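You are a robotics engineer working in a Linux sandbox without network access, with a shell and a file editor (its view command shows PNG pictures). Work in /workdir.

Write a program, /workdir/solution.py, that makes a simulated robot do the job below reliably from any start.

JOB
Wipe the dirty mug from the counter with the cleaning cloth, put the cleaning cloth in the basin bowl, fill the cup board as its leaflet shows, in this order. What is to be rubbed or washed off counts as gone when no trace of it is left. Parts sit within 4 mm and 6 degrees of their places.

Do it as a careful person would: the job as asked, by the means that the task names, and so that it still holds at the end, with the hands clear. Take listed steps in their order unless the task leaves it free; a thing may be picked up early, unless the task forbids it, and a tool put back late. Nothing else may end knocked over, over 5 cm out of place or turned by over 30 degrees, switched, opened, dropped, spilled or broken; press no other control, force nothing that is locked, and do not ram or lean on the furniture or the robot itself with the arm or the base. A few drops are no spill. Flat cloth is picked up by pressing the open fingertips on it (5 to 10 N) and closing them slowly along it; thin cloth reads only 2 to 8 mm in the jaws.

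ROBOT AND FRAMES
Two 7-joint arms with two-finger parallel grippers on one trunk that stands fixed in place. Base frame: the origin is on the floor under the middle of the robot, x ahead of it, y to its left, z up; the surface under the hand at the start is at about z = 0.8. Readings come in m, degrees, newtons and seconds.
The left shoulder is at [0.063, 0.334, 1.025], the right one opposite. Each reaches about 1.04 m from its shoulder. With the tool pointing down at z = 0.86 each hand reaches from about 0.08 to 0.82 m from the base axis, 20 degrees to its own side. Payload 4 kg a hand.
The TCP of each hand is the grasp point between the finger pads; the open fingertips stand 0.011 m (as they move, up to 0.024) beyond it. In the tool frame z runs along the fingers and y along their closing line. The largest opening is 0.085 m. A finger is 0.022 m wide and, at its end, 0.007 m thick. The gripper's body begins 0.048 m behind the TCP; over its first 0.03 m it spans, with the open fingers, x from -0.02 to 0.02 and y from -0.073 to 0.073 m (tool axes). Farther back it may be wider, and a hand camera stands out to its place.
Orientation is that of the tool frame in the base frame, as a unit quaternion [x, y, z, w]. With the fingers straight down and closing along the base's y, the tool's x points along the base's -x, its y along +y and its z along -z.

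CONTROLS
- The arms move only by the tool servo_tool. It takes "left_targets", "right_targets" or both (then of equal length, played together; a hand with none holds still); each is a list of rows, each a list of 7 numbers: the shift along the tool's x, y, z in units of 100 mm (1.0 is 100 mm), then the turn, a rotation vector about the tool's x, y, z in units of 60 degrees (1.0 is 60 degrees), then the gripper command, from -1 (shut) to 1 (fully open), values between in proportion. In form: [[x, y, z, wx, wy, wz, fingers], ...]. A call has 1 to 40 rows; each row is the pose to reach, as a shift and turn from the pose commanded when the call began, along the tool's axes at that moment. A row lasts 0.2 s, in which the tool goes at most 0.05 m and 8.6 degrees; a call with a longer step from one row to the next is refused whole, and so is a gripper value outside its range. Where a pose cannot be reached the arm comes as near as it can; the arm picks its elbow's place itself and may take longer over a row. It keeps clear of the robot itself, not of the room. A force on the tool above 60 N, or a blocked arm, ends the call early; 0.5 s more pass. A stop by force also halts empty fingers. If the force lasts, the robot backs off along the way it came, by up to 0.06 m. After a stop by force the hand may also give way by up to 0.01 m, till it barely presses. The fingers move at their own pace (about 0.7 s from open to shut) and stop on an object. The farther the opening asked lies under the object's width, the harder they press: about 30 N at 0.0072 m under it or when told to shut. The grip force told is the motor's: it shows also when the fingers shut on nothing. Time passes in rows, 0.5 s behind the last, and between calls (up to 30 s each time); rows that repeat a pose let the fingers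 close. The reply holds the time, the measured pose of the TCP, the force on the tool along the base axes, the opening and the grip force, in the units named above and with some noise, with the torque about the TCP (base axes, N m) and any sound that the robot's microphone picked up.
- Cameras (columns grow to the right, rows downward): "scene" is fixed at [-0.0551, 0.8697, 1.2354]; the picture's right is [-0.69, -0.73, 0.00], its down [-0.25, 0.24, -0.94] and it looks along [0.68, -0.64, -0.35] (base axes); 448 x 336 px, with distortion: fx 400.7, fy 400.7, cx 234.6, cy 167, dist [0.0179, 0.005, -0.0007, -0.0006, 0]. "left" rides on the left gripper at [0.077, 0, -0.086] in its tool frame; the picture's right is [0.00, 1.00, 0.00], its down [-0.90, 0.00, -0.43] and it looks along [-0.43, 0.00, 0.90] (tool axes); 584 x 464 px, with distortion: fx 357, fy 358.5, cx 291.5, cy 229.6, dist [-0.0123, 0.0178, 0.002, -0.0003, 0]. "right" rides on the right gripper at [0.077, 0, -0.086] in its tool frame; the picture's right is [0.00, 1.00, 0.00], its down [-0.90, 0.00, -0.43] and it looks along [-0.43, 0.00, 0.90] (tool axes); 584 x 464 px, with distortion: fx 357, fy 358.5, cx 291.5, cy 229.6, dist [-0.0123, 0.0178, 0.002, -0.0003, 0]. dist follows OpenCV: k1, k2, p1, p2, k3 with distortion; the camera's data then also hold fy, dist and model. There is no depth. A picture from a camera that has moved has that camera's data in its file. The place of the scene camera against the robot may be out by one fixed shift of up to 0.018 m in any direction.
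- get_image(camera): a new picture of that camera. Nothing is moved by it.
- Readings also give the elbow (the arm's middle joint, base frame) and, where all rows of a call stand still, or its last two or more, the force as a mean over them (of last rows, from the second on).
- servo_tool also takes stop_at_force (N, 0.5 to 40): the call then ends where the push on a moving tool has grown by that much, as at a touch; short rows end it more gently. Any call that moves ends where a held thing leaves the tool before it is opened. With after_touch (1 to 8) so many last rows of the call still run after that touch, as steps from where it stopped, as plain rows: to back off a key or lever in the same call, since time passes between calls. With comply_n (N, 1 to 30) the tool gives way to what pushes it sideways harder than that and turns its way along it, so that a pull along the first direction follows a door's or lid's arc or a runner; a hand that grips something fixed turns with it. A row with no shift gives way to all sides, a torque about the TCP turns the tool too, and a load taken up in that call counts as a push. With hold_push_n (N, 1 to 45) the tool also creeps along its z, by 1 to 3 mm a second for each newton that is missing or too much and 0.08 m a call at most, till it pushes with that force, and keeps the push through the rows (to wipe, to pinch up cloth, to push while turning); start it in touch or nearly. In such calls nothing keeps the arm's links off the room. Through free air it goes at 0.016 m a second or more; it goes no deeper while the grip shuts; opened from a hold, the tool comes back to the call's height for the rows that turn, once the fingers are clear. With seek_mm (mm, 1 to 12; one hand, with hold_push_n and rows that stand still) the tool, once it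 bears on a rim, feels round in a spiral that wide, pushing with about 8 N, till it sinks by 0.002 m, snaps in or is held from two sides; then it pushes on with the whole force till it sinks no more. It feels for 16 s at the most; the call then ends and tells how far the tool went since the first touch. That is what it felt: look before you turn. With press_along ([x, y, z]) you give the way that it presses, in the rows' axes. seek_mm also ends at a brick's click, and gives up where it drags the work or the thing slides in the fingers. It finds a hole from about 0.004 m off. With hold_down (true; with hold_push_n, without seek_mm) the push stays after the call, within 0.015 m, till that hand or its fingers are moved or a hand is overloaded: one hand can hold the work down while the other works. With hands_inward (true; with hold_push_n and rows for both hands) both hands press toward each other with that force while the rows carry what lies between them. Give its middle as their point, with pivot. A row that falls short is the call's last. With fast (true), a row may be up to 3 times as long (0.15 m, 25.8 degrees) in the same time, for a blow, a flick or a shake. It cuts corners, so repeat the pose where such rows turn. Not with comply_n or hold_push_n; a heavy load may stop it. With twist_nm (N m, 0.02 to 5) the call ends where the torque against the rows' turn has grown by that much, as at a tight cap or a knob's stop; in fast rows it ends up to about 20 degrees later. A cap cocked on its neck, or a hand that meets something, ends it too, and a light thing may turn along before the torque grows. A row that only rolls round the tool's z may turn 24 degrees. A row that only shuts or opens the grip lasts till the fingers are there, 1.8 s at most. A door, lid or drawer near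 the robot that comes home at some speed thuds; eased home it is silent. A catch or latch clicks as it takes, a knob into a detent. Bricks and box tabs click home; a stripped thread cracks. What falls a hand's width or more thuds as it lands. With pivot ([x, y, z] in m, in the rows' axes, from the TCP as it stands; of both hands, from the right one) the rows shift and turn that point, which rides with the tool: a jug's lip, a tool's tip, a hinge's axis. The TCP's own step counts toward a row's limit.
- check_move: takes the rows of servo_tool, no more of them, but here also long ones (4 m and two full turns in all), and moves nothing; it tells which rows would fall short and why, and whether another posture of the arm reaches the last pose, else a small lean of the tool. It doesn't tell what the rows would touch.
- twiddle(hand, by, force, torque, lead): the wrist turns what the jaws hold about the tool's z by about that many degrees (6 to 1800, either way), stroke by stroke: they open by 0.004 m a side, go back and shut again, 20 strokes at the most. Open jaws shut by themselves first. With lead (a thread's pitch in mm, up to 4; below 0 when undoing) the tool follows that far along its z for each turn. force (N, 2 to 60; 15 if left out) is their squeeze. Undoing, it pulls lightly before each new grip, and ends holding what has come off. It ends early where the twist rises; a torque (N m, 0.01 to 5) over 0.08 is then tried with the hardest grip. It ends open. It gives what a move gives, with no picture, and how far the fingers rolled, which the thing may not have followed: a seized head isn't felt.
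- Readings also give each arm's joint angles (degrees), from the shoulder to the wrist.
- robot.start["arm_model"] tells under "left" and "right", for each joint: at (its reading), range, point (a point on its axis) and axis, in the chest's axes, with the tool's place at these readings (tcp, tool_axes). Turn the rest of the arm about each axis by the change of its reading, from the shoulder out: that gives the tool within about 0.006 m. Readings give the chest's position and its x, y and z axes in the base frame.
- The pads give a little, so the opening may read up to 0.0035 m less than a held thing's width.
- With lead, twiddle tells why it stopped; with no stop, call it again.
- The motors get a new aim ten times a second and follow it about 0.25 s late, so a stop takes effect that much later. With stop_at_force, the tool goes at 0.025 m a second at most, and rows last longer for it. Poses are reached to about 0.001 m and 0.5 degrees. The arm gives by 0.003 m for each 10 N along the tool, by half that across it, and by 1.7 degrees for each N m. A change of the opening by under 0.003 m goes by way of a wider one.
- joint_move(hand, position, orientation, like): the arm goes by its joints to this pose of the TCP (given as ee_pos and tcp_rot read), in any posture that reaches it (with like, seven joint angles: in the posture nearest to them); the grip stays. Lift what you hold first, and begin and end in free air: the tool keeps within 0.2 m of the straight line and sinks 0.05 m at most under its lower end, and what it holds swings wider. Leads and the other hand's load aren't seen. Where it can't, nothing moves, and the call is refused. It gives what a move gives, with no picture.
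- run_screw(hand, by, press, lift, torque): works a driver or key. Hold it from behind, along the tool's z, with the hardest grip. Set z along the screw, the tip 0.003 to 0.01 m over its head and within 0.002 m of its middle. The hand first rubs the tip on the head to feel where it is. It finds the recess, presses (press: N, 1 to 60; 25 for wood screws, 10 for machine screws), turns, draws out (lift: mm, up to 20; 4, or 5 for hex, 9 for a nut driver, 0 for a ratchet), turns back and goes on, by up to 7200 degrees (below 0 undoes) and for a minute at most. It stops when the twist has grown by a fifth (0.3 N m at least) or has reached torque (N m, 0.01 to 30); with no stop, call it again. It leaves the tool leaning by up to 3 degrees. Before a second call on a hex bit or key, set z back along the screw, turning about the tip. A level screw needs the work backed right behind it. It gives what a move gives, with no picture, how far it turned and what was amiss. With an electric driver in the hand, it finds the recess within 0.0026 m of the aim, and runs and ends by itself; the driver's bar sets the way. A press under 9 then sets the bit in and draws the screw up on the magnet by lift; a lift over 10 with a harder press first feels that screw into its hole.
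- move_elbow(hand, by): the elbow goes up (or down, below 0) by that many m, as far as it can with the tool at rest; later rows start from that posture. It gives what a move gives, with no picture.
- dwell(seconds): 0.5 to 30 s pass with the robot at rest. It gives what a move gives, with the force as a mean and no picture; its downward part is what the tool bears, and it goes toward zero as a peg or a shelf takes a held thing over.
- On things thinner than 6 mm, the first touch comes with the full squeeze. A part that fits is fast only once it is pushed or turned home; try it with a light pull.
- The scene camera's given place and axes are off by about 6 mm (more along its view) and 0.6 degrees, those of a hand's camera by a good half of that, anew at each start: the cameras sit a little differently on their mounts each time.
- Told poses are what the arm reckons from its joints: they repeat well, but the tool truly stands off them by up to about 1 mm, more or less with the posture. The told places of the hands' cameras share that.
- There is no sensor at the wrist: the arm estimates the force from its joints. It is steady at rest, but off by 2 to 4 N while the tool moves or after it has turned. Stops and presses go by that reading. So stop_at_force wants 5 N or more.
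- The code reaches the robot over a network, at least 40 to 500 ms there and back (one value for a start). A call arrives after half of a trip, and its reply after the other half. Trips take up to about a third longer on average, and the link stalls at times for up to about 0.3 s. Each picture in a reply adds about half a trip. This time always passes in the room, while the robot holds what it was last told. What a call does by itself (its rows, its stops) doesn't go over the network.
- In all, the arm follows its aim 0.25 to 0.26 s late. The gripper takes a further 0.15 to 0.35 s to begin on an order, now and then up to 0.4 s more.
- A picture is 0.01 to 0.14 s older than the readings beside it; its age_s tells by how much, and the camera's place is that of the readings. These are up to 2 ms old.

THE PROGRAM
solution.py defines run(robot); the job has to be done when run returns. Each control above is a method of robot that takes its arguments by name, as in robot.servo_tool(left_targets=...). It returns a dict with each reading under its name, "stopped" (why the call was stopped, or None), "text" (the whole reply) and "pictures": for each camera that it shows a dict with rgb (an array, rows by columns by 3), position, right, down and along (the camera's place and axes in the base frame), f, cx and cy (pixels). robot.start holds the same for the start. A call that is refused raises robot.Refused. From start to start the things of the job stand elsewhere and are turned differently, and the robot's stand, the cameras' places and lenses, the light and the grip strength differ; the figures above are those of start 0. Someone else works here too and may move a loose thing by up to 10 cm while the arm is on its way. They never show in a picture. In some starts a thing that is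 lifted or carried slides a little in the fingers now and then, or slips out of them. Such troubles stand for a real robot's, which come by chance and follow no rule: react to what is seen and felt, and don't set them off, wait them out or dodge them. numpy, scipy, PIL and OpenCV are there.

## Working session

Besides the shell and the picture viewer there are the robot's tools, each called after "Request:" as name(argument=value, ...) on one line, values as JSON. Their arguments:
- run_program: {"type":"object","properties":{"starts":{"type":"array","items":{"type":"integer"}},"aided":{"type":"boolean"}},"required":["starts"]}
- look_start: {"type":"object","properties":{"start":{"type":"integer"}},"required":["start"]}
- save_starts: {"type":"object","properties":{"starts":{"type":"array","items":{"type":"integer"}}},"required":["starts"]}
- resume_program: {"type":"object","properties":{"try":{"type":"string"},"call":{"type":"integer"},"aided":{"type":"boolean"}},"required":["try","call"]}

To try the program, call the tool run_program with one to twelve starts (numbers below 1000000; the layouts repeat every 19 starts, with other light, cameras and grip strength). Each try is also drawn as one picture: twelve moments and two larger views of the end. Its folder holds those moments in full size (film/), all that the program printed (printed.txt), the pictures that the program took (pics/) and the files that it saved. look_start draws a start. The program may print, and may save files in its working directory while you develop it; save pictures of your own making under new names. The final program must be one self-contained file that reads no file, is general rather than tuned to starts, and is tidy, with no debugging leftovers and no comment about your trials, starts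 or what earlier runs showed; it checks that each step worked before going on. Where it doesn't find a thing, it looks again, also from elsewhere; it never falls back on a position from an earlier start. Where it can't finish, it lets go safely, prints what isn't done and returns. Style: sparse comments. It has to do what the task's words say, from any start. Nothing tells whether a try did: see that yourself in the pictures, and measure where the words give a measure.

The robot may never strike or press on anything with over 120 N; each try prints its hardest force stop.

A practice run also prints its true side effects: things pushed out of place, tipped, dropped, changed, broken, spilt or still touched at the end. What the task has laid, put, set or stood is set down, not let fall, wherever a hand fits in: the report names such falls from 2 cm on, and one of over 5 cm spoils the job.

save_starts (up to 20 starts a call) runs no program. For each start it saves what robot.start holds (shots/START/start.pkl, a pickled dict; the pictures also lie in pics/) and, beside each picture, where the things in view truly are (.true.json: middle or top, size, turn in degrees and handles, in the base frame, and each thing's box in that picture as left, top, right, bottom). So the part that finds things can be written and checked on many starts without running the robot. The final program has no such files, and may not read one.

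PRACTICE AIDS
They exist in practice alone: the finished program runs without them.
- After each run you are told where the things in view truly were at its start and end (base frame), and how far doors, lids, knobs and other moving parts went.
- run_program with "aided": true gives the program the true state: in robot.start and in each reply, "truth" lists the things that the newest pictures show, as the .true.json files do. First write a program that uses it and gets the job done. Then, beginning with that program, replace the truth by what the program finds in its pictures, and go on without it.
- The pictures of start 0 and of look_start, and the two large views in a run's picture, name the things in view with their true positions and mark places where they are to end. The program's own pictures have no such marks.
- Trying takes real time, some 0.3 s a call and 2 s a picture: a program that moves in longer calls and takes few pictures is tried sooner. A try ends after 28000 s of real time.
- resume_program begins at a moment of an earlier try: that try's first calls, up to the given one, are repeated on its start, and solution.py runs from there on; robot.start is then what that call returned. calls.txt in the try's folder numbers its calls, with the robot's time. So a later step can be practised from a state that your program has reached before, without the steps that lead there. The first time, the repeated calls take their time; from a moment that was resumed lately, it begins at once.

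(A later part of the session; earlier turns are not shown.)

Request:
run_program(starts=[16,35,54,73,92,111,130,149], aided=true)

```text
start 16: the program ran to its end; ended at 89 s after 31 calls; force stops 0; side effects: grey cloth is still touched; picture: runs/008_start16/film.png
truly, at the start (base frame, m): cleaning cloth middle [0.785, -0.382, 0.815], its own corners [[0.728, -0.374, 0.822], [0.812, -0.396, 0.834], [0.845, -0.313, 0.804], [0.765, -0.307, 0.813]], 41% lying open; mug middle [0.352, -0.321, 0.844], turned 107.0 degrees; basin bowl top [0.895, 0.0, 0.828], turned -90.0 degrees; cup board middle [0.701, 0.37, 0.81], turned -83.0 degrees; steel coaster middle [0.414, 0.12, 0.812], turned -5.0 degrees; mug middle [0.48, -0.046, 0.844], turned -97.0 degrees; steel coaster middle [0.424, 0.233, 0.812], turned -5.0 degrees; steel coaster middle [0.434, 0.347, 0.812], turned -5.0 degrees; clear glass middle [0.56, -0.449, 0.843], turned 137.0 degrees; steel coaster middle [0.444, 0.46, 0.812], turned -5.0 degrees; smoked glass middle [0.579, -0.288, 0.844], turned -178.0 degrees; towel middle [0.697, -0.014, 0.841], its own corners [[0.609, 0.173, 0.809], [0.569, -0.188, 0.809], [0.806, -0.195, 0.834], [0.806, 0.169, 0.832]], 45% lying open; long tray middle [0.429, 0.29, 0.804], turned -95.0 degrees
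truly, at the end (base frame, m): cleaning cloth middle [0.498, -0.552, 1.036], its own corners [[0.534, -0.6, 1.027], [0.524, -0.561, 1.078], [0.536, -0.51, 0.963], [0.447, -0.53, 0.985]], 22% lying open; mug middle [0.358, -0.317, 0.844], turned 114.0 degrees; basin bowl top [0.895, 0.0, 0.828], turned -90.0 degrees; cup board middle [0.701, 0.37, 0.81], turned -83.0 degrees; steel coaster middle [0.414, 0.12, 0.812], turned -5.0 degrees; mug middle [0.48, -0.046, 0.844], turned -97.0 degrees; steel coaster middle [0.424, 0.233, 0.812], turned -5.0 degrees; steel coaster middle [0.434, 0.347, 0.812], turned -5.0 degrees; clear glass middle [0.56, -0.449, 0.843], turned 137.0 degrees; steel coaster middle [0.444, 0.46, 0.812], turned -5.0 degrees; smoked glass middle [0.579, -0.288, 0.844], turned -178.0 degrees; top right vanity drawer middle [0.55, -0.454, 0.678], slid to 0.0 (shut 0.0, open 0.465); second right vanity drawer middle [0.55, -0.454, 0.547], slid to 0.0 (shut 0.0, open 0.465)
truly, parts that move: dish soap pump slides from 0 (shut) to 14 (open) mm: -0 at the start, -0 to -0 on the way, -0 at the end; top right vanity drawer slides from 0 (shut) to 465 (open) mm: 0 at the start, 0 to 0 on the way, 0 at the end; second right vanity drawer slides from 0 (shut) to 465 (open) mm: 0 at the start, 0 to 0 on the way, 0 at the end
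99, 0.59, 0.42] gap 0.0132 22.0 q [-12.4, 25.9, 24.4, 68.3, -10.4, 88.0, 35.1]  off 0.0007 
t86.3 l [0.3422, -0.287, 0.9108] F [-1.6, 2.1, -0.4] T [-0.22, -0.11, 0.05] gap 0.0848 0.1 q [49.6, 38.8, -17.5, 105.1, -0.1, -11.5, 14.7]  off 0.0007 
t88.8 l [0.3478, -0.3083, 0.9111] F [-3.4, 3.4, -1.0] T [-0.35, -0.48, 0.13] gap 0.0848 0.1 q [61.4, 43.5, -4.7, 72.9, -1.1, 38.9, 9.6]  off 0.0005 
    {'name': 'mug', 'centre': [0.358, -0.317, 0.844], 'size': [0.128, 0.09, 0.087], 'yaw': 114.0, 'tilt': 0, 'foot_top_z': [0.8, 0.887]}
    {'name': 'mug', 'centre': [0.48, -0.046, 0.844], 'size': [0.13, 0.092, 0.088], 'yaw': -97.0, 'tilt': 0, 'foot_top_z': [0.8, 0.888]}
wall 881.9930794239044
                                                                                                                                                                                                                                                                                                                                                                                                                                                                                                                                                                                                                                                                                                                                                                                                                                                                                                                                                                                                                                                                                                                                                                                                                                                                                                                                                                                                                                                                                                                                                                                                                                                                                                                                                                               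                                                                                          VARIANT 6

start 35: the program ran to its end; ended at 77 s after 29 calls; force stops 0; side effects: grey cloth is still touched; picture: runs/008_start35/film.png
truly, at the start (base frame, m): cleaning cloth middle [0.785, -0.382, 0.815], its own corners [[0.728, -0.374, 0.822], [0.812, -0.396, 0.834], [0.845, -0.313, 0.804], [0.765, -0.307, 0.813]], 41% lying open; mug middle [0.352, -0.321, 0.844], turned 107.0 degrees; basin bowl top [0.895, 0.0, 0.828], turned -90.0 degrees; cup board middle [0.701, 0.37, 0.81], turned -83.0 degrees; steel coaster middle [0.414, 0.12, 0.812], turned -5.0 degrees; mug middle [0.48, -0.046, 0.844], turned -97.0 degrees; steel coaster middle [0.424, 0.233, 0.812], turned -5.0 degrees; steel coaster middle [0.434, 0.347, 0.812], turned -5.0 degrees; clear glass middle [0.56, -0.449, 0.843], turned 137.0 degrees; steel coaster middle [0.444, 0.46, 0.812], turned -5.0 degrees; smoked glass middle [0.579, -0.288, 0.844], turned -178.0 degrees; towel middle [0.697, -0.014, 0.841], its own corners [[0.609, 0.173, 0.809], [0.569, -0.188, 0.809], [0.806, -0.195, 0.834], [0.806, 0.169, 0.832]], 45% lying open; long tray middle [0.429, 0.29, 0.804], turned -95.0 degrees
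truly, at the end (base frame, m): cleaning cloth middle [0.498, -0.551, 1.025], its own corners [[0.436, -0.609, 0.993], [0.525, -0.559, 1.071], [0.547, -0.523, 0.959], [0.459, -0.511, 0.978]], 20% lying open; mug middle [0.357, -0.319, 0.844], turned 112.0 degrees; basin bowl top [0.895, 0.0, 0.828], turned -90.0 degrees; cup board middle [0.701, 0.37, 0.81], turned -83.0 degrees; steel coaster middle [0.414, 0.12, 0.812], turned -5.0 degrees; mug middle [0.48, -0.046, 0.844], turned -97.0 degrees; steel coaster middle [0.424, 0.233, 0.812], turned -5.0 degrees; steel coaster middle [0.434, 0.347, 0.812], turned -5.0 degrees; clear glass middle [0.56, -0.449, 0.843], turned 137.0 degrees; steel coaster middle [0.444, 0.46, 0.812], turned -5.0 degrees; smoked glass middle [0.579, -0.288, 0.844], turned -178.0 degrees
truly, parts that move: top right vanity drawer slides from 0 (shut) to 465 (open) mm: 0 at the start, 0 to 0 on the way, 0 at the end; second right vanity drawer slides from 0 (shut) to 465 (open) mm: 0 at the start, 0 to 0 on the way, 0 at the end
0.63, -0.35, 0.14] gap 0.0084 32.2 q [-59.1, 40.3, -71.2, 66.5, 38.1, 96.6, -1.8]  off 0.0009 
t74.8 l [0.3412, -0.2875, 0.911] F [3.7, -1.7, 1.1] T [-0.09, -0.01, -0.5] gap 0.0848 0.0 q [49.1, 38.9, -18.2, 105.0, -0.1, -11.5, 14.7]  off 0.0008 
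t76.7 l [0.3483, -0.3086, 0.9118] F [4.6, -2.2, -1.1] T [0.02, 0.3, -0.61] gap 0.0848 0.1 q [61.4, 43.6, -4.7, 72.4, -1.0, 39.4, 9.8]  off 0.0005 
    {'name': 'mug', 'centre': [0.357, -0.319, 0.844], 'size': [0.128, 0.09, 0.087], 'yaw': 112.0, 'tilt': 0, 'foot_top_z': [0.8, 0.887]}
    {'name': 'mug', 'centre': [0.48, -0.046, 0.844], 'size': [0.13, 0.092, 0.088], 'yaw': -97.0, 'tilt': 0, 'foot_top_z': [0.8, 0.888]}
wall 937.0132222175598
                                                                                                                                                                                                                                                                                                                                                                                                                                                                                                                                                                                                                                                                                                                                                                                                                                                                                                                                                                                                                                                                                                                                                                                                                                                                                                                                                                                                                                                                                                                                                                                                                                                                                                                                                                                                                                                                         VARIANT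 3

start 54: the program ran to its end; ended at 57 s after 25 calls; force stops 0; side effects: grey cloth is still touched; picture: runs/008_start54/film.png
truly, at the start (base frame, m): cleaning cloth middle [0.785, -0.382, 0.815], its own corners [[0.728, -0.374, 0.822], [0.812, -0.396, 0.834], [0.845, -0.313, 0.804], [0.765, -0.307, 0.813]], 41% lying open; mug middle [0.352, -0.321, 0.844], turned 107.0 degrees; basin bowl top [0.895, 0.0, 0.828], turned -90.0 degrees; cup board middle [0.701, 0.37, 0.81], turned -83.0 degrees; steel coaster middle [0.414, 0.12, 0.812], turned -5.0 degrees; mug middle [0.48, -0.046, 0.844], turned -97.0 degrees; steel coaster middle [0.424, 0.233, 0.812], turned -5.0 degrees; steel coaster middle [0.434, 0.347, 0.812], turned -5.0 degrees; clear glass middle [0.56, -0.449, 0.843], turned 137.0 degrees; steel coaster middle [0.444, 0.46, 0.812], turned -5.0 degrees; smoked glass middle [0.579, -0.288, 0.844], turned -178.0 degrees; long tray middle [0.429, 0.29, 0.804], turned -95.0 degrees; towel middle [0.697, -0.014, 0.841], its own corners [[0.609, 0.173, 0.809], [0.569, -0.188, 0.809], [0.806, -0.195, 0.834], [0.806, 0.169, 0.832]], 45% lying open
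truly, at the end (base frame, m): cleaning cloth middle [0.494, -0.551, 1.03], its own corners [[0.44, -0.621, 0.987], [0.526, -0.563, 1.077], [0.505, -0.487, 0.963], [0.452, -0.518, 0.986]], 20% lying open; mug middle [0.352, -0.321, 0.844], turned 107.0 degrees; cup board middle [0.701, 0.37, 0.81], turned -83.0 degrees; steel coaster middle [0.414, 0.12, 0.812], turned -5.0 degrees; mug middle [0.48, -0.046, 0.844], turned -97.0 degrees; steel coaster middle [0.424, 0.233, 0.812], turned -5.0 degrees; steel coaster middle [0.434, 0.347, 0.812], turned -5.0 degrees; clear glass middle [0.56, -0.449, 0.843], turned 137.0 degrees; steel coaster middle [0.444, 0.46, 0.812], turned -5.0 degrees; smoked glass middle [0.579, -0.288, 0.844], turned -178.0 degrees; top right vanity drawer middle [0.55, -0.454, 0.678], slid to 0.0 (shut 0.0, open 0.465); second right vanity drawer middle [0.55, -0.454, 0.547], slid to 0.0 (shut 0.0, open 0.465)
truly, parts that move: dish soap pump slides from 0 (shut) to 14 (open) mm: -0 at the start, -0 to -0 on the way, -0 at the end; top right vanity drawer slides from 0 (shut) to 465 (open) mm: 0 at the start, 0 to 0 on the way, 0 at the end; hand wash pump slides from 0 (shut) to 14 (open) mm: -0 at the start, -0 to -0 on the way, -0 at the end; second right vanity drawer slides from 0 (shut) to 465 (open) mm: 0 at the start, 0 to 0 on the way, 0 at the end
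[0.48, -0.29, 0.18] gap 0.0119 31.0 q [-14.5, 25.7, 21.2, 68.2, -9.2, 87.9, 34.5]  off 0.0009 
t54.9 l [0.3414, -0.2872, 0.911] F [-1.1, -1.7, 0.2] T [0.37, -0.15, 0.4] gap 0.0848 0.0 q [49.1, 39.0, -18.2, 105.3, -0.1, -12.1, 14.9]  off 0.0007 
t56.8 l [0.3476, -0.3083, 0.9114] F [-0.2, -0.5, -0.9] T [0.07, -0.25, 0.1] gap 0.0848 0.0 q [61.4, 43.5, -4.7, 73.0, -1.1, 38.8, 9.7]  off 0.0005 
    {'name': 'mug', 'centre': [0.352, -0.321, 0.844], 'size': [0.128, 0.09, 0.087], 'yaw': 107.0, 'tilt': 0, 'foot_top_z': [0.8, 0.887]}
    {'name': 'mug', 'centre': [0.48, -0.046, 0.844], 'size': [0.13, 0.092, 0.088], 'yaw': -97.0, 'tilt': 0, 'foot_top_z': [0.8, 0.888]}
wall 523.5343236923218
                                                                                                                                                                                                                                                                                                                                                                                                                                                                                                                                                                                                                                                                                                                                                                                                                                                                                                                                                                                                                                                                                                                                                                                                                                                                                                                                                                                                                                                                                                                                                                                                                                                                                                                                                                               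                                                                                          VARIANT 7

start 73: the program ran to its end; ended at 98 s after 42 calls; force stops 0; side effects: grey cloth is still touched; picture: runs/008_start73/film.png
truly, at the start (base frame, m): cleaning cloth middle [0.785, -0.382, 0.815], its own corners [[0.728, -0.374, 0.822], [0.812, -0.396, 0.834], [0.845, -0.313, 0.804], [0.765, -0.307, 0.813]], 41% lying open; mug middle [0.352, -0.321, 0.844], turned 107.0 degrees; basin bowl top [0.895, 0.0, 0.828], turned -90.0 degrees; cup board middle [0.701, 0.37, 0.81], turned -83.0 degrees; steel coaster middle [0.414, 0.12, 0.812], turned -5.0 degrees; mug middle [0.48, -0.046, 0.844], turned -97.0 degrees; steel coaster middle [0.424, 0.233, 0.812], turned -5.0 degrees; steel coaster middle [0.434, 0.347, 0.812], turned -5.0 degrees; clear glass middle [0.56, -0.449, 0.843], turned 137.0 degrees; steel coaster middle [0.444, 0.46, 0.812], turned -5.0 degrees; smoked glass middle [0.579, -0.288, 0.844], turned -178.0 degrees; long tray middle [0.429, 0.29, 0.804], turned -95.0 degrees; top right vanity drawer middle [0.55, -0.454, 0.678], slid to 0.0 (shut 0.0, open 0.465)
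truly, at the end (base frame, m): cleaning cloth middle [0.502, -0.552, 0.967], its own corners [[0.501, -0.592, 0.855], [0.526, -0.557, 0.85], [0.526, -0.531, 0.942], [0.473, -0.519, 0.948]], 17% lying open; mug middle [0.352, -0.321, 0.844], turned 106.0 degrees; basin bowl top [0.895, 0.0, 0.828], turned -90.0 degrees; cup board middle [0.701, 0.37, 0.81], turned -83.0 degrees; steel coaster middle [0.414, 0.12, 0.812], turned -5.0 degrees; mug middle [0.48, -0.046, 0.844], turned -97.0 degrees; steel coaster middle [0.424, 0.233, 0.812], turned -5.0 degrees; steel coaster middle [0.434, 0.347, 0.812], turned -5.0 degrees; clear glass middle [0.56, -0.449, 0.843], turned 137.0 degrees; steel coaster middle [0.444, 0.46, 0.812], turned -5.0 degrees; smoked glass middle [0.579, -0.288, 0.844], turned -178.0 degrees; top right vanity drawer middle [0.55, -0.454, 0.678], slid to 0.0 (shut 0.0, open 0.465); second right vanity drawer middle [0.55, -0.454, 0.547], slid to 0.0 (shut 0.0, open 0.465)
truly, parts that move: top right vanity drawer slides from 0 (shut) to 465 (open) mm: 0 at the start, 0 to 0 on the way, 0 at the end; dish soap pump slides from 0 (shut) to 14 (open) mm: -0 at the start, -0 to -0 on the way, -0 at the end; second right vanity drawer slides from 0 (shut) to 465 (open) mm: 0 at the start, 0 to 0 on the way, 0 at the end
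 [-0.55, 0.21, -0.64] gap 0.0029 26.8 q [-5.2, 27.5, 37.9, 68.6, -16.5, 89.4, 40.4]  off 0.0009 
t95.8 l [0.3415, -0.2871, 0.911] F [1.6, -0.4, 1.5] T [0.36, 0.0, -0.12] gap 0.0853 0.0 q [49.1, 38.9, -18.1, 105.3, 0.0, -12.0, 14.6]  off 0.0007 
t97.6 l [0.3482, -0.3083, 0.9116] F [-0.1, -1.3, 0.4] T [0.45, -0.01, 0.09] gap 0.0853 0.0 q [61.5, 43.5, -4.5, 72.7, -0.9, 39.1, 9.4]  off 0.0001 
    {'name': 'mug', 'centre': [0.352, -0.321, 0.844], 'size': [0.128, 0.09, 0.087], 'yaw': 106.0, 'tilt': 0, 'foot_top_z': [0.8, 0.887]}
    {'name': 'mug', 'centre': [0.48, -0.046, 0.844], 'size': [0.13, 0.092, 0.088], 'yaw': -97.0, 'tilt': 0, 'foot_top_z': [0.8, 0.888]}
wall 1081.038204908371
                                                                                                                                                                                                                                                                                                                                                                                                                                                                                                                                                                                                                                                                                                                                                                                                                                                                                                                                                                                                                                                                                                                                                                                                                                                                                                                                                                                                                                                                                                                                                                                                                                                                                                                                                                               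                                                                                          VARIANT 4

start 92: the program ran to its end; ended at 85 s after 37 calls; force stops 0; side effects: grey cloth is still touched; picture: runs/008_start92/film.png
truly, at the start (base frame, m): cleaning cloth middle [0.785, -0.382, 0.815], its own corners [[0.728, -0.374, 0.822], [0.812, -0.396, 0.834], [0.845, -0.313, 0.804], [0.765, -0.307, 0.813]], 41% lying open; mug middle [0.352, -0.321, 0.844], turned 107.0 degrees; basin bowl top [0.895, 0.0, 0.828], turned -90.0 degrees; cup board middle [0.701, 0.37, 0.81], turned -83.0 degrees; steel coaster middle [0.414, 0.12, 0.812], turned -5.0 degrees; mug middle [0.48, -0.046, 0.844], turned -97.0 degrees; steel coaster middle [0.424, 0.233, 0.812], turned -5.0 degrees; steel coaster middle [0.434, 0.347, 0.812], turned -5.0 degrees; clear glass middle [0.56, -0.449, 0.843], turned 137.0 degrees; steel coaster middle [0.444, 0.46, 0.812], turned -5.0 degrees; smoked glass middle [0.579, -0.288, 0.844], turned -178.0 degrees; towel middle [0.697, -0.014, 0.841], its own corners [[0.609, 0.173, 0.809], [0.569, -0.188, 0.809], [0.806, -0.195, 0.834], [0.806, 0.169, 0.832]], 45% lying open; long tray middle [0.429, 0.29, 0.804], turned -95.0 degrees
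truly, at the end (base frame, m): cleaning cloth middle [0.479, -0.552, 1.001], its own corners [[0.467, -0.601, 0.941], [0.468, -0.564, 0.874], [0.545, -0.529, 0.918], [0.487, -0.496, 1.021]], 16% lying open; mug middle [0.352, -0.321, 0.844], turned 107.0 degrees; basin bowl top [0.895, 0.0, 0.828], turned -90.0 degrees; cup board middle [0.701, 0.37, 0.81], turned -83.0 degrees; mug middle [0.48, -0.046, 0.844], turned -97.0 degrees; clear glass middle [0.56, -0.449, 0.843], turned 137.0 degrees; smoked glass middle [0.579, -0.288, 0.844], turned -178.0 degrees
truly, parts that move: top right vanity drawer slides from 0 (shut) to 465 (open) mm: 0 at the start, 0 to 0 on the way, 0 at the end; pop-up plug slides from 0 (shut) to 11 (open) mm: -0 at the start, -0 to -0 on the way, -0 at the end
 T [1.23, 0.94, 0.25] gap 0.0044 36.4 q [-34.0, 25.9, -12.4, 67.3, 5.4, 87.5, 22.6]  off 0.0007 
t82.7 l [0.3417, -0.2874, 0.9107] F [1.7, -0.2, 6.3] T [0.77, 0.11, -0.4] gap 0.0849 0.1 q [49.2, 38.9, -18.0, 105.0, -0.2, -11.5, 14.8]  off 0.0003 
t84.5 l [0.3479, -0.3076, 0.9111] F [2.2, 1.0, 6.1] T [0.32, 0.05, -0.62] gap 0.0849 0.0 q [61.4, 43.4, -4.6, 73.1, -1.1, 38.7, 9.8]  off 0.0008 
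    {'name': 'mug', 'centre': [0.352, -0.321, 0.844], 'size': [0.128, 0.09, 0.087], 'yaw': 107.0, 'tilt': 0, 'foot_top_z': [0.8, 0.887]}
    {'name': 'mug', 'centre': [0.48, -0.046, 0.844], 'size': [0.13, 0.092, 0.088], 'yaw': -97.0, 'tilt': 0, 'foot_top_z': [0.8, 0.888]}
wall 797.2180898189545
                                                                                                                                                                                                                                                                                                                                                                                                                                                                                                                                                                                                                                                                                                                                                                                                                                                                                                                                                                                                                                                                                                                                                                                                                                                                                                                                                                                                                                                                                                                                                                                                                                                                                                                                                                                                                                                                         VARIANT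 5

start 111: the program ran to its end; ended at 100 s after 42 calls; force stops 0; side effects: grey cloth is still touched; picture: runs/008_start111/film.png
truly, at the start (base frame, m): cleaning cloth middle [0.785, -0.382, 0.815], its own corners [[0.728, -0.374, 0.822], [0.812, -0.396, 0.834], [0.845, -0.313, 0.804], [0.765, -0.307, 0.813]], 41% lying open; mug middle [0.352, -0.321, 0.844], turned 107.0 degrees; basin bowl top [0.895, 0.0, 0.828], turned -90.0 degrees; cup board middle [0.701, 0.37, 0.81], turned -83.0 degrees; steel coaster middle [0.414, 0.12, 0.812], turned -5.0 degrees; mug middle [0.48, -0.046, 0.844], turned -97.0 degrees; steel coaster middle [0.424, 0.233, 0.812], turned -5.0 degrees; steel coaster middle [0.434, 0.347, 0.812], turned -5.0 degrees; clear glass middle [0.56, -0.449, 0.843], turned 137.0 degrees; steel coaster middle [0.444, 0.46, 0.812], turned -5.0 degrees; smoked glass middle [0.579, -0.288, 0.844], turned -178.0 degrees; towel middle [0.697, -0.014, 0.841], its own corners [[0.609, 0.173, 0.809], [0.569, -0.188, 0.809], [0.806, -0.195, 0.834], [0.806, 0.169, 0.832]], 45% lying open; long tray middle [0.429, 0.29, 0.804], turned -95.0 degrees
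truly, at the end (base frame, m): cleaning cloth middle [0.494, -0.546, 1.024], its own corners [[0.459, -0.56, 0.931], [0.531, -0.56, 1.061], [0.552, -0.542, 0.949], [0.501, -0.492, 0.986]], 19% lying open; mug middle [0.352, -0.321, 0.844], turned 107.0 degrees; cup board middle [0.701, 0.37, 0.81], turned -83.0 degrees; steel coaster middle [0.414, 0.12, 0.812], turned -5.0 degrees; mug middle [0.48, -0.046, 0.844], turned -97.0 degrees; steel coaster middle [0.424, 0.233, 0.812], turned -5.0 degrees; steel coaster middle [0.434, 0.347, 0.812], turned -5.0 degrees; clear glass middle [0.56, -0.449, 0.843], turned 137.0 degrees; steel coaster middle [0.444, 0.46, 0.812], turned -5.0 degrees; smoked glass middle [0.579, -0.288, 0.844], turned -178.0 degrees; top right vanity drawer middle [0.55, -0.454, 0.678], slid to 0.0 (shut 0.0, open 0.465); second right vanity drawer middle [0.55, -0.454, 0.547], slid to 0.0 (shut 0.0, open 0.465)
truly, parts that move: top right vanity drawer slides from 0 (shut) to 465 (open) mm: 0 at the start, 0 to 0 on the way, 0 at the end; second right vanity drawer slides from 0 (shut) to 465 (open) mm: 0 at the start, 0 to 0 on the way, 0 at the end
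.32, -0.85, 0.21] gap 0.0076 21.8 q [-5.5, 27.4, 37.3, 68.8, -16.3, 89.0, 39.8]  off 0.0014 
t97.8 l [0.3412, -0.2872, 0.9106] F [0.5, -1.7, 0.5] T [0.1, 0.13, -0.11] gap 0.0852 0.1 q [49.2, 38.9, -18.1, 105.1, -0.4, -11.6, 15.0]  off 0.0006 
t99.6 l [0.3477, -0.3077, 0.9109] F [0.5, -1.2, -0.7] T [-0.01, 0.09, -0.25] gap 0.0852 0.0 q [61.6, 43.5, -4.4, 73.1, -1.3, 38.7, 9.9]  off 0.0009 
    {'name': 'mug', 'centre': [0.352, -0.321, 0.844], 'size': [0.128, 0.09, 0.087], 'yaw': 107.0, 'tilt': 0, 'foot_top_z': [0.8, 0.887]}
    {'name': 'mug', 'centre': [0.48, -0.046, 0.844], 'size': [0.13, 0.092, 0.088], 'yaw': -97.0, 'tilt': 0, 'foot_top_z': [0.8, 0.888]}
wall 1136.6612076759338
                                                                                                                                                                                                                                                                                                                                                                                                                                                                                                                                                                                                                                                                                                                                                                                                                                                                                                                                                                                                                                                                                                                                                                                                                                                                                                                                                                                                                                                                                                                                                                                                                                                                                                                                                                               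                                                                                          VARIANT 0

start 130: the program ran to its end; ended at 98 s after 33 calls; force stops 0; side effects: grey cloth is still touched; picture: runs/008_start130/film.png
truly, at the start (base frame, m): cleaning cloth middle [0.785, -0.382, 0.815], its own corners [[0.728, -0.374, 0.822], [0.812, -0.396, 0.834], [0.846, -0.313, 0.804], [0.765, -0.307, 0.813]], 41% lying open; mug middle [0.352, -0.321, 0.844], turned 107.0 degrees; basin bowl top [0.895, 0.0, 0.828], turned -90.0 degrees; cup board middle [0.701, 0.37, 0.81], turned -83.0 degrees; steel coaster middle [0.414, 0.12, 0.812], turned -5.0 degrees; mug middle [0.48, -0.046, 0.844], turned -97.0 degrees; steel coaster middle [0.424, 0.233, 0.812], turned -5.0 degrees; steel coaster middle [0.434, 0.347, 0.812], turned -5.0 degrees; clear glass middle [0.561, -0.449, 0.843], turned 137.0 degrees; steel coaster middle [0.444, 0.46, 0.812], turned -5.0 degrees; smoked glass middle [0.579, -0.288, 0.844], turned -178.0 degrees; towel middle [0.697, -0.014, 0.841], its own corners [[0.609, 0.173, 0.809], [0.569, -0.188, 0.809], [0.806, -0.195, 0.834], [0.806, 0.169, 0.832]], 45% lying open; long tray middle [0.429, 0.29, 0.804], turned -95.0 degrees
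truly, at the end (base frame, m): cleaning cloth middle [0.496, -0.553, 1.032], its own corners [[0.436, -0.599, 0.997], [0.534, -0.571, 1.071], [0.507, -0.495, 0.964], [0.444, -0.517, 0.989]], 22% lying open; mug middle [0.353, -0.32, 0.844], turned 109.0 degrees; basin bowl top [0.895, 0.0, 0.828], turned -90.0 degrees; cup board middle [0.701, 0.37, 0.81], turned -83.0 degrees; steel coaster middle [0.414, 0.12, 0.812], turned -5.0 degrees; mug middle [0.48, -0.046, 0.844], turned -97.0 degrees; steel coaster middle [0.424, 0.233, 0.812], turned -5.0 degrees; steel coaster middle [0.434, 0.347, 0.812], turned -5.0 degrees; clear glass middle [0.561, -0.449, 0.843], turned 137.0 degrees; steel coaster middle [0.444, 0.46, 0.812], turned -5.0 degrees; smoked glass middle [0.579, -0.288, 0.844], turned -178.0 degrees
truly, parts that move: dish soap pump slides from 0 (shut) to 14 (open) mm: -0 at the start, -0 to -0 on the way, -0 at the end; hand wash pump slides from 0 (shut) to 14 (open) mm: -0 at the start, -0 to -0 on the way, -0 at the end; top right vanity drawer slides from 0 (shut) to 465 (open) mm: 0 at the start, 0 to 0 on the way, 0 at the end; second right vanity drawer slides from 0 (shut) to 465 (open) mm: 0 at the start, 0 to 0 on the way, 0 at the end
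-0.2, 0.39, -0.29] gap 0.0105 18.9 q [-11.7, 25.7, 25.4, 68.7, -10.5, 87.7, 35.0]  off 0.0006 
t95.3 l [0.3415, -0.2877, 0.9109] F [-2.6, 2.5, -1.1] T [0.11, -0.49, 0.03] gap 0.0848 0.1 q [49.3, 38.9, -18.0, 105.2, -0.4, -12.0, 15.1]  off 0.0007 
t97.6 l [0.3479, -0.3086, 0.9116] F [-1.2, 1.5, -1.0] T [0.2, -0.33, 0.19] gap 0.0848 0.0 q [61.5, 43.6, -4.5, 72.6, -1.1, 39.3, 9.8]  off 0.0004 
    {'name': 'mug', 'centre': [0.353, -0.32, 0.844], 'size': [0.128, 0.09, 0.087], 'yaw': 109.0, 'tilt': 0, 'foot_top_z': [0.8, 0.887]}
    {'name': 'mug', 'centre': [0.48, -0.046, 0.844], 'size': [0.13, 0.092, 0.088], 'yaw': -97.0, 'tilt': 0, 'foot_top_z': [0.8, 0.888]}
wall 1118.006335735321
                                                                                                                                                                                                                                                                                                                                                                                                                                                                                                                                                                                                                                                                                                                                                                                                                                                                                                                                                                                                                                                                                                                                                                                                                                                                                                                                                                                                                                                                                                                                                                                                                                                                                                                                                                               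                                                                                          VARIANT 2

start 149: the program ran to its end; ended at 78 s after 29 calls; force stops 0; side effects: grey cloth is still touched; picture: runs/008_start149/film.png
truly, at the start (base frame, m): cleaning cloth middle [0.785, -0.382, 0.815], its own corners [[0.728, -0.374, 0.822], [0.812, -0.396, 0.834], [0.845, -0.313, 0.804], [0.765, -0.307, 0.813]], 41% lying open; mug middle [0.352, -0.321, 0.844], turned 107.0 degrees; basin bowl top [0.895, 0.0, 0.828], turned -90.0 degrees; cup board middle [0.701, 0.37, 0.81], turned -83.0 degrees; steel coaster middle [0.414, 0.12, 0.812], turned -5.0 degrees; mug middle [0.48, -0.046, 0.844], turned -97.0 degrees; steel coaster middle [0.424, 0.233, 0.812], turned -5.0 degrees; steel coaster middle [0.434, 0.347, 0.812], turned -5.0 degrees; clear glass middle [0.56, -0.449, 0.843], turned 137.0 degrees; steel coaster middle [0.444, 0.46, 0.812], turned -5.0 degrees; smoked glass middle [0.579, -0.288, 0.844], turned -178.0 degrees; long tray middle [0.429, 0.29, 0.804], turned -95.0 degrees
truly, at the end (base frame, m): cleaning cloth middle [0.494, -0.549, 1.035], its own corners [[0.432, -0.609, 1.018], [0.523, -0.567, 1.078], [0.515, -0.497, 0.967], [0.458, -0.511, 0.988]], 20% lying open; mug middle [0.356, -0.32, 0.844], turned 111.0 degrees; basin bowl top [0.895, 0.0, 0.828], turned -90.0 degrees; cup board middle [0.701, 0.37, 0.81], turned -83.0 degrees; steel coaster middle [0.414, 0.12, 0.812], turned -5.0 degrees; mug middle [0.48, -0.046, 0.844], turned -97.0 degrees; steel coaster middle [0.424, 0.233, 0.812], turned -5.0 degrees; steel coaster middle [0.434, 0.347, 0.812], turned -5.0 degrees; clear glass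 middle [0.56, -0.449, 0.843], turned 137.0 degrees; steel coaster middle [0.444, 0.46, 0.812], turned -5.0 degrees; smoked glass middle [0.579, -0.288, 0.844], turned -178.0 degrees; top right vanity drawer middle [0.55, -0.454, 0.678], slid to 0.0 (shut 0.0, open 0.465)
truly, parts that move: top right vanity drawer slides from 0 (shut) to 465 (open) mm: 0 at the start, 0 to 0 on the way, 0 at the end; second right vanity drawer slides from 0 (shut) to 465 (open) mm: 0 at the start, 0 to 0 on the way, 0 at the end
T [-0.09, -0.38, 0.25] gap 0.0132 19.6 q [-13.2, 25.5, 22.7, 68.5, -9.6, 87.8, 34.4]  off 0.0013 
t75.2 l [0.3419, -0.2878, 0.9109] F [1.9, -2.4, 1.1] T [0.82, -0.27, 0.2] gap 0.0848 0.1 q [49.1, 39.0, -18.1, 105.0, 0.3, -11.5, 14.6]  off 0.0007 
t77.7 l [0.3482, -0.3085, 0.9111] F [2.8, -1.9, 0.9] T [0.71, -0.06, 0.08] gap 0.0848 0.0 q [61.4, 43.7, -4.9, 72.6, -0.4, 39.3, 9.4]  off 0.0005 
    {'name': 'mug', 'centre': [0.356, -0.32, 0.844], 'size': [0.128, 0.09, 0.087], 'yaw': 111.0, 'tilt': 0, 'foot_top_z': [0.8, 0.887]}
    {'name': 'mug', 'centre': [0.48, -0.046, 0.844], 'size': [0.13, 0.092, 0.088], 'yaw': -97.0, 'tilt': 0, 'foot_top_z': [0.8, 0.888]}
wall 841.3279526233673
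                                                                                                                                                                                                                                                                                                                                                                                                                                                                                                                                                                                                                                                                                                                                                                                                                                                                                                                                                                                                                                                                                                                                                                                                                                                                                                                                                                                                                                                                                                                                                                                                                                                                                                                                                                                                                                                                         VARIANT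 1
```

```bash
cd /workdir; for d in runs/008*; do echo $d $(grep -h -E "^VARIANT|^wall" $d/printed.txt); ls $d/pics/*.png | grep -v 000_ | wc -l; done; ls -l --time-style=full-iso /tmp/var
```

```text
runs/008_start111 VARIANT 0 wall 35.18211102485657 wall 580.111873626709 wall 1136.6612076759338
9
runs/008_start130 VARIANT 2 wall 38.540762424468994 wall 655.185271024704 wall 1118.006335735321
8
runs/008_start149 VARIANT 1 wall 34.360302686691284 wall 464.8645119667053 wall 841.3279526233673
8
runs/008_start16 VARIANT 6 wall 39.38043427467346 wall 519.0988674163818 wall 881.9930794239044
8
runs/008_start35 VARIANT 3 wall 34.02559447288513 wall 521.147323846817 wall 937.0132222175598
8
runs/008_start54 VARIANT 7 wall 34.37000012397766 wall 270.5362014770508 wall 523.5343236923218
6
runs/008_start73 VARIANT 4 wall 38.97242736816406 wall 539.8253610134125 wall 1081.038204908371
9
runs/008_start92 VARIANT 5 wall 33.61710166931152 wall 483.71103978157043 wall 797.2180898189545
8
total 32
drwxr-xr-x 2 agent agent 4096 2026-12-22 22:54:52.373902617 +0000 0
drwxr-xr-x 2 agent agent 4096 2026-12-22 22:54:53.733902675 +0000 1
drwxr-xr-x 2 agent agent 4096 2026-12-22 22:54:54.513902708 +0000 2
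drwxr-xr-x 2 agent agent 4096 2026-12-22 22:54:55.133902734 +0000 3
drwxr-xr-x 2 agent agent 4096 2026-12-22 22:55:48.973905005 +0000 4
drwxr-xr-x 2 agent agent 4096 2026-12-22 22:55:49.081905009 +0000 5
drwxr-xr-x 2 agent agent 4096 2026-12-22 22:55:49.761905038 +0000 6
drwxr-xr-x 2 agent agent 4096 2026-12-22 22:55:51.193905098 +0000 7
```

```bash
cd /workdir; cat > /tmp/t.py <<'E'
import glob,re
from PIL import Image, ImageDraw
g=lambda i,k:i.point(lambda v:min(255,int(255*(v/255)**(1/k))))
R={}
for d in glob.glob('runs/008*'):
    R[int(re.search(r'VARIANT (\d+)',open(d+'/printed.txt').read())[1])]=d
for part in range(2):
    W=Image.new('RGB',(300*6,300*4))
    for r in range(4):
        v=part*4+r
        f=[x for x in sorted(glob.glob(R[v]+'/pics/*.png')) if '000_' not in x]
        n=len(f)
        sel=[0,1]+([3,2] if n==6 else [4,3])+[n-1,n-2]
        for k,i in enumerate(sel):
            im=g(Image.open(f[i]).crop((152,80,432,360)).resize((300,300)),1.9); ImageDraw.Draw(im).text((2,2),f'v{v}',fill=(0,255,255))
            W.paste(im,(k*300,r*300))
    W.save(f'/tmp/m{part}.png')
E
python3 /tmp/t.py
```

```text
(no output)
```

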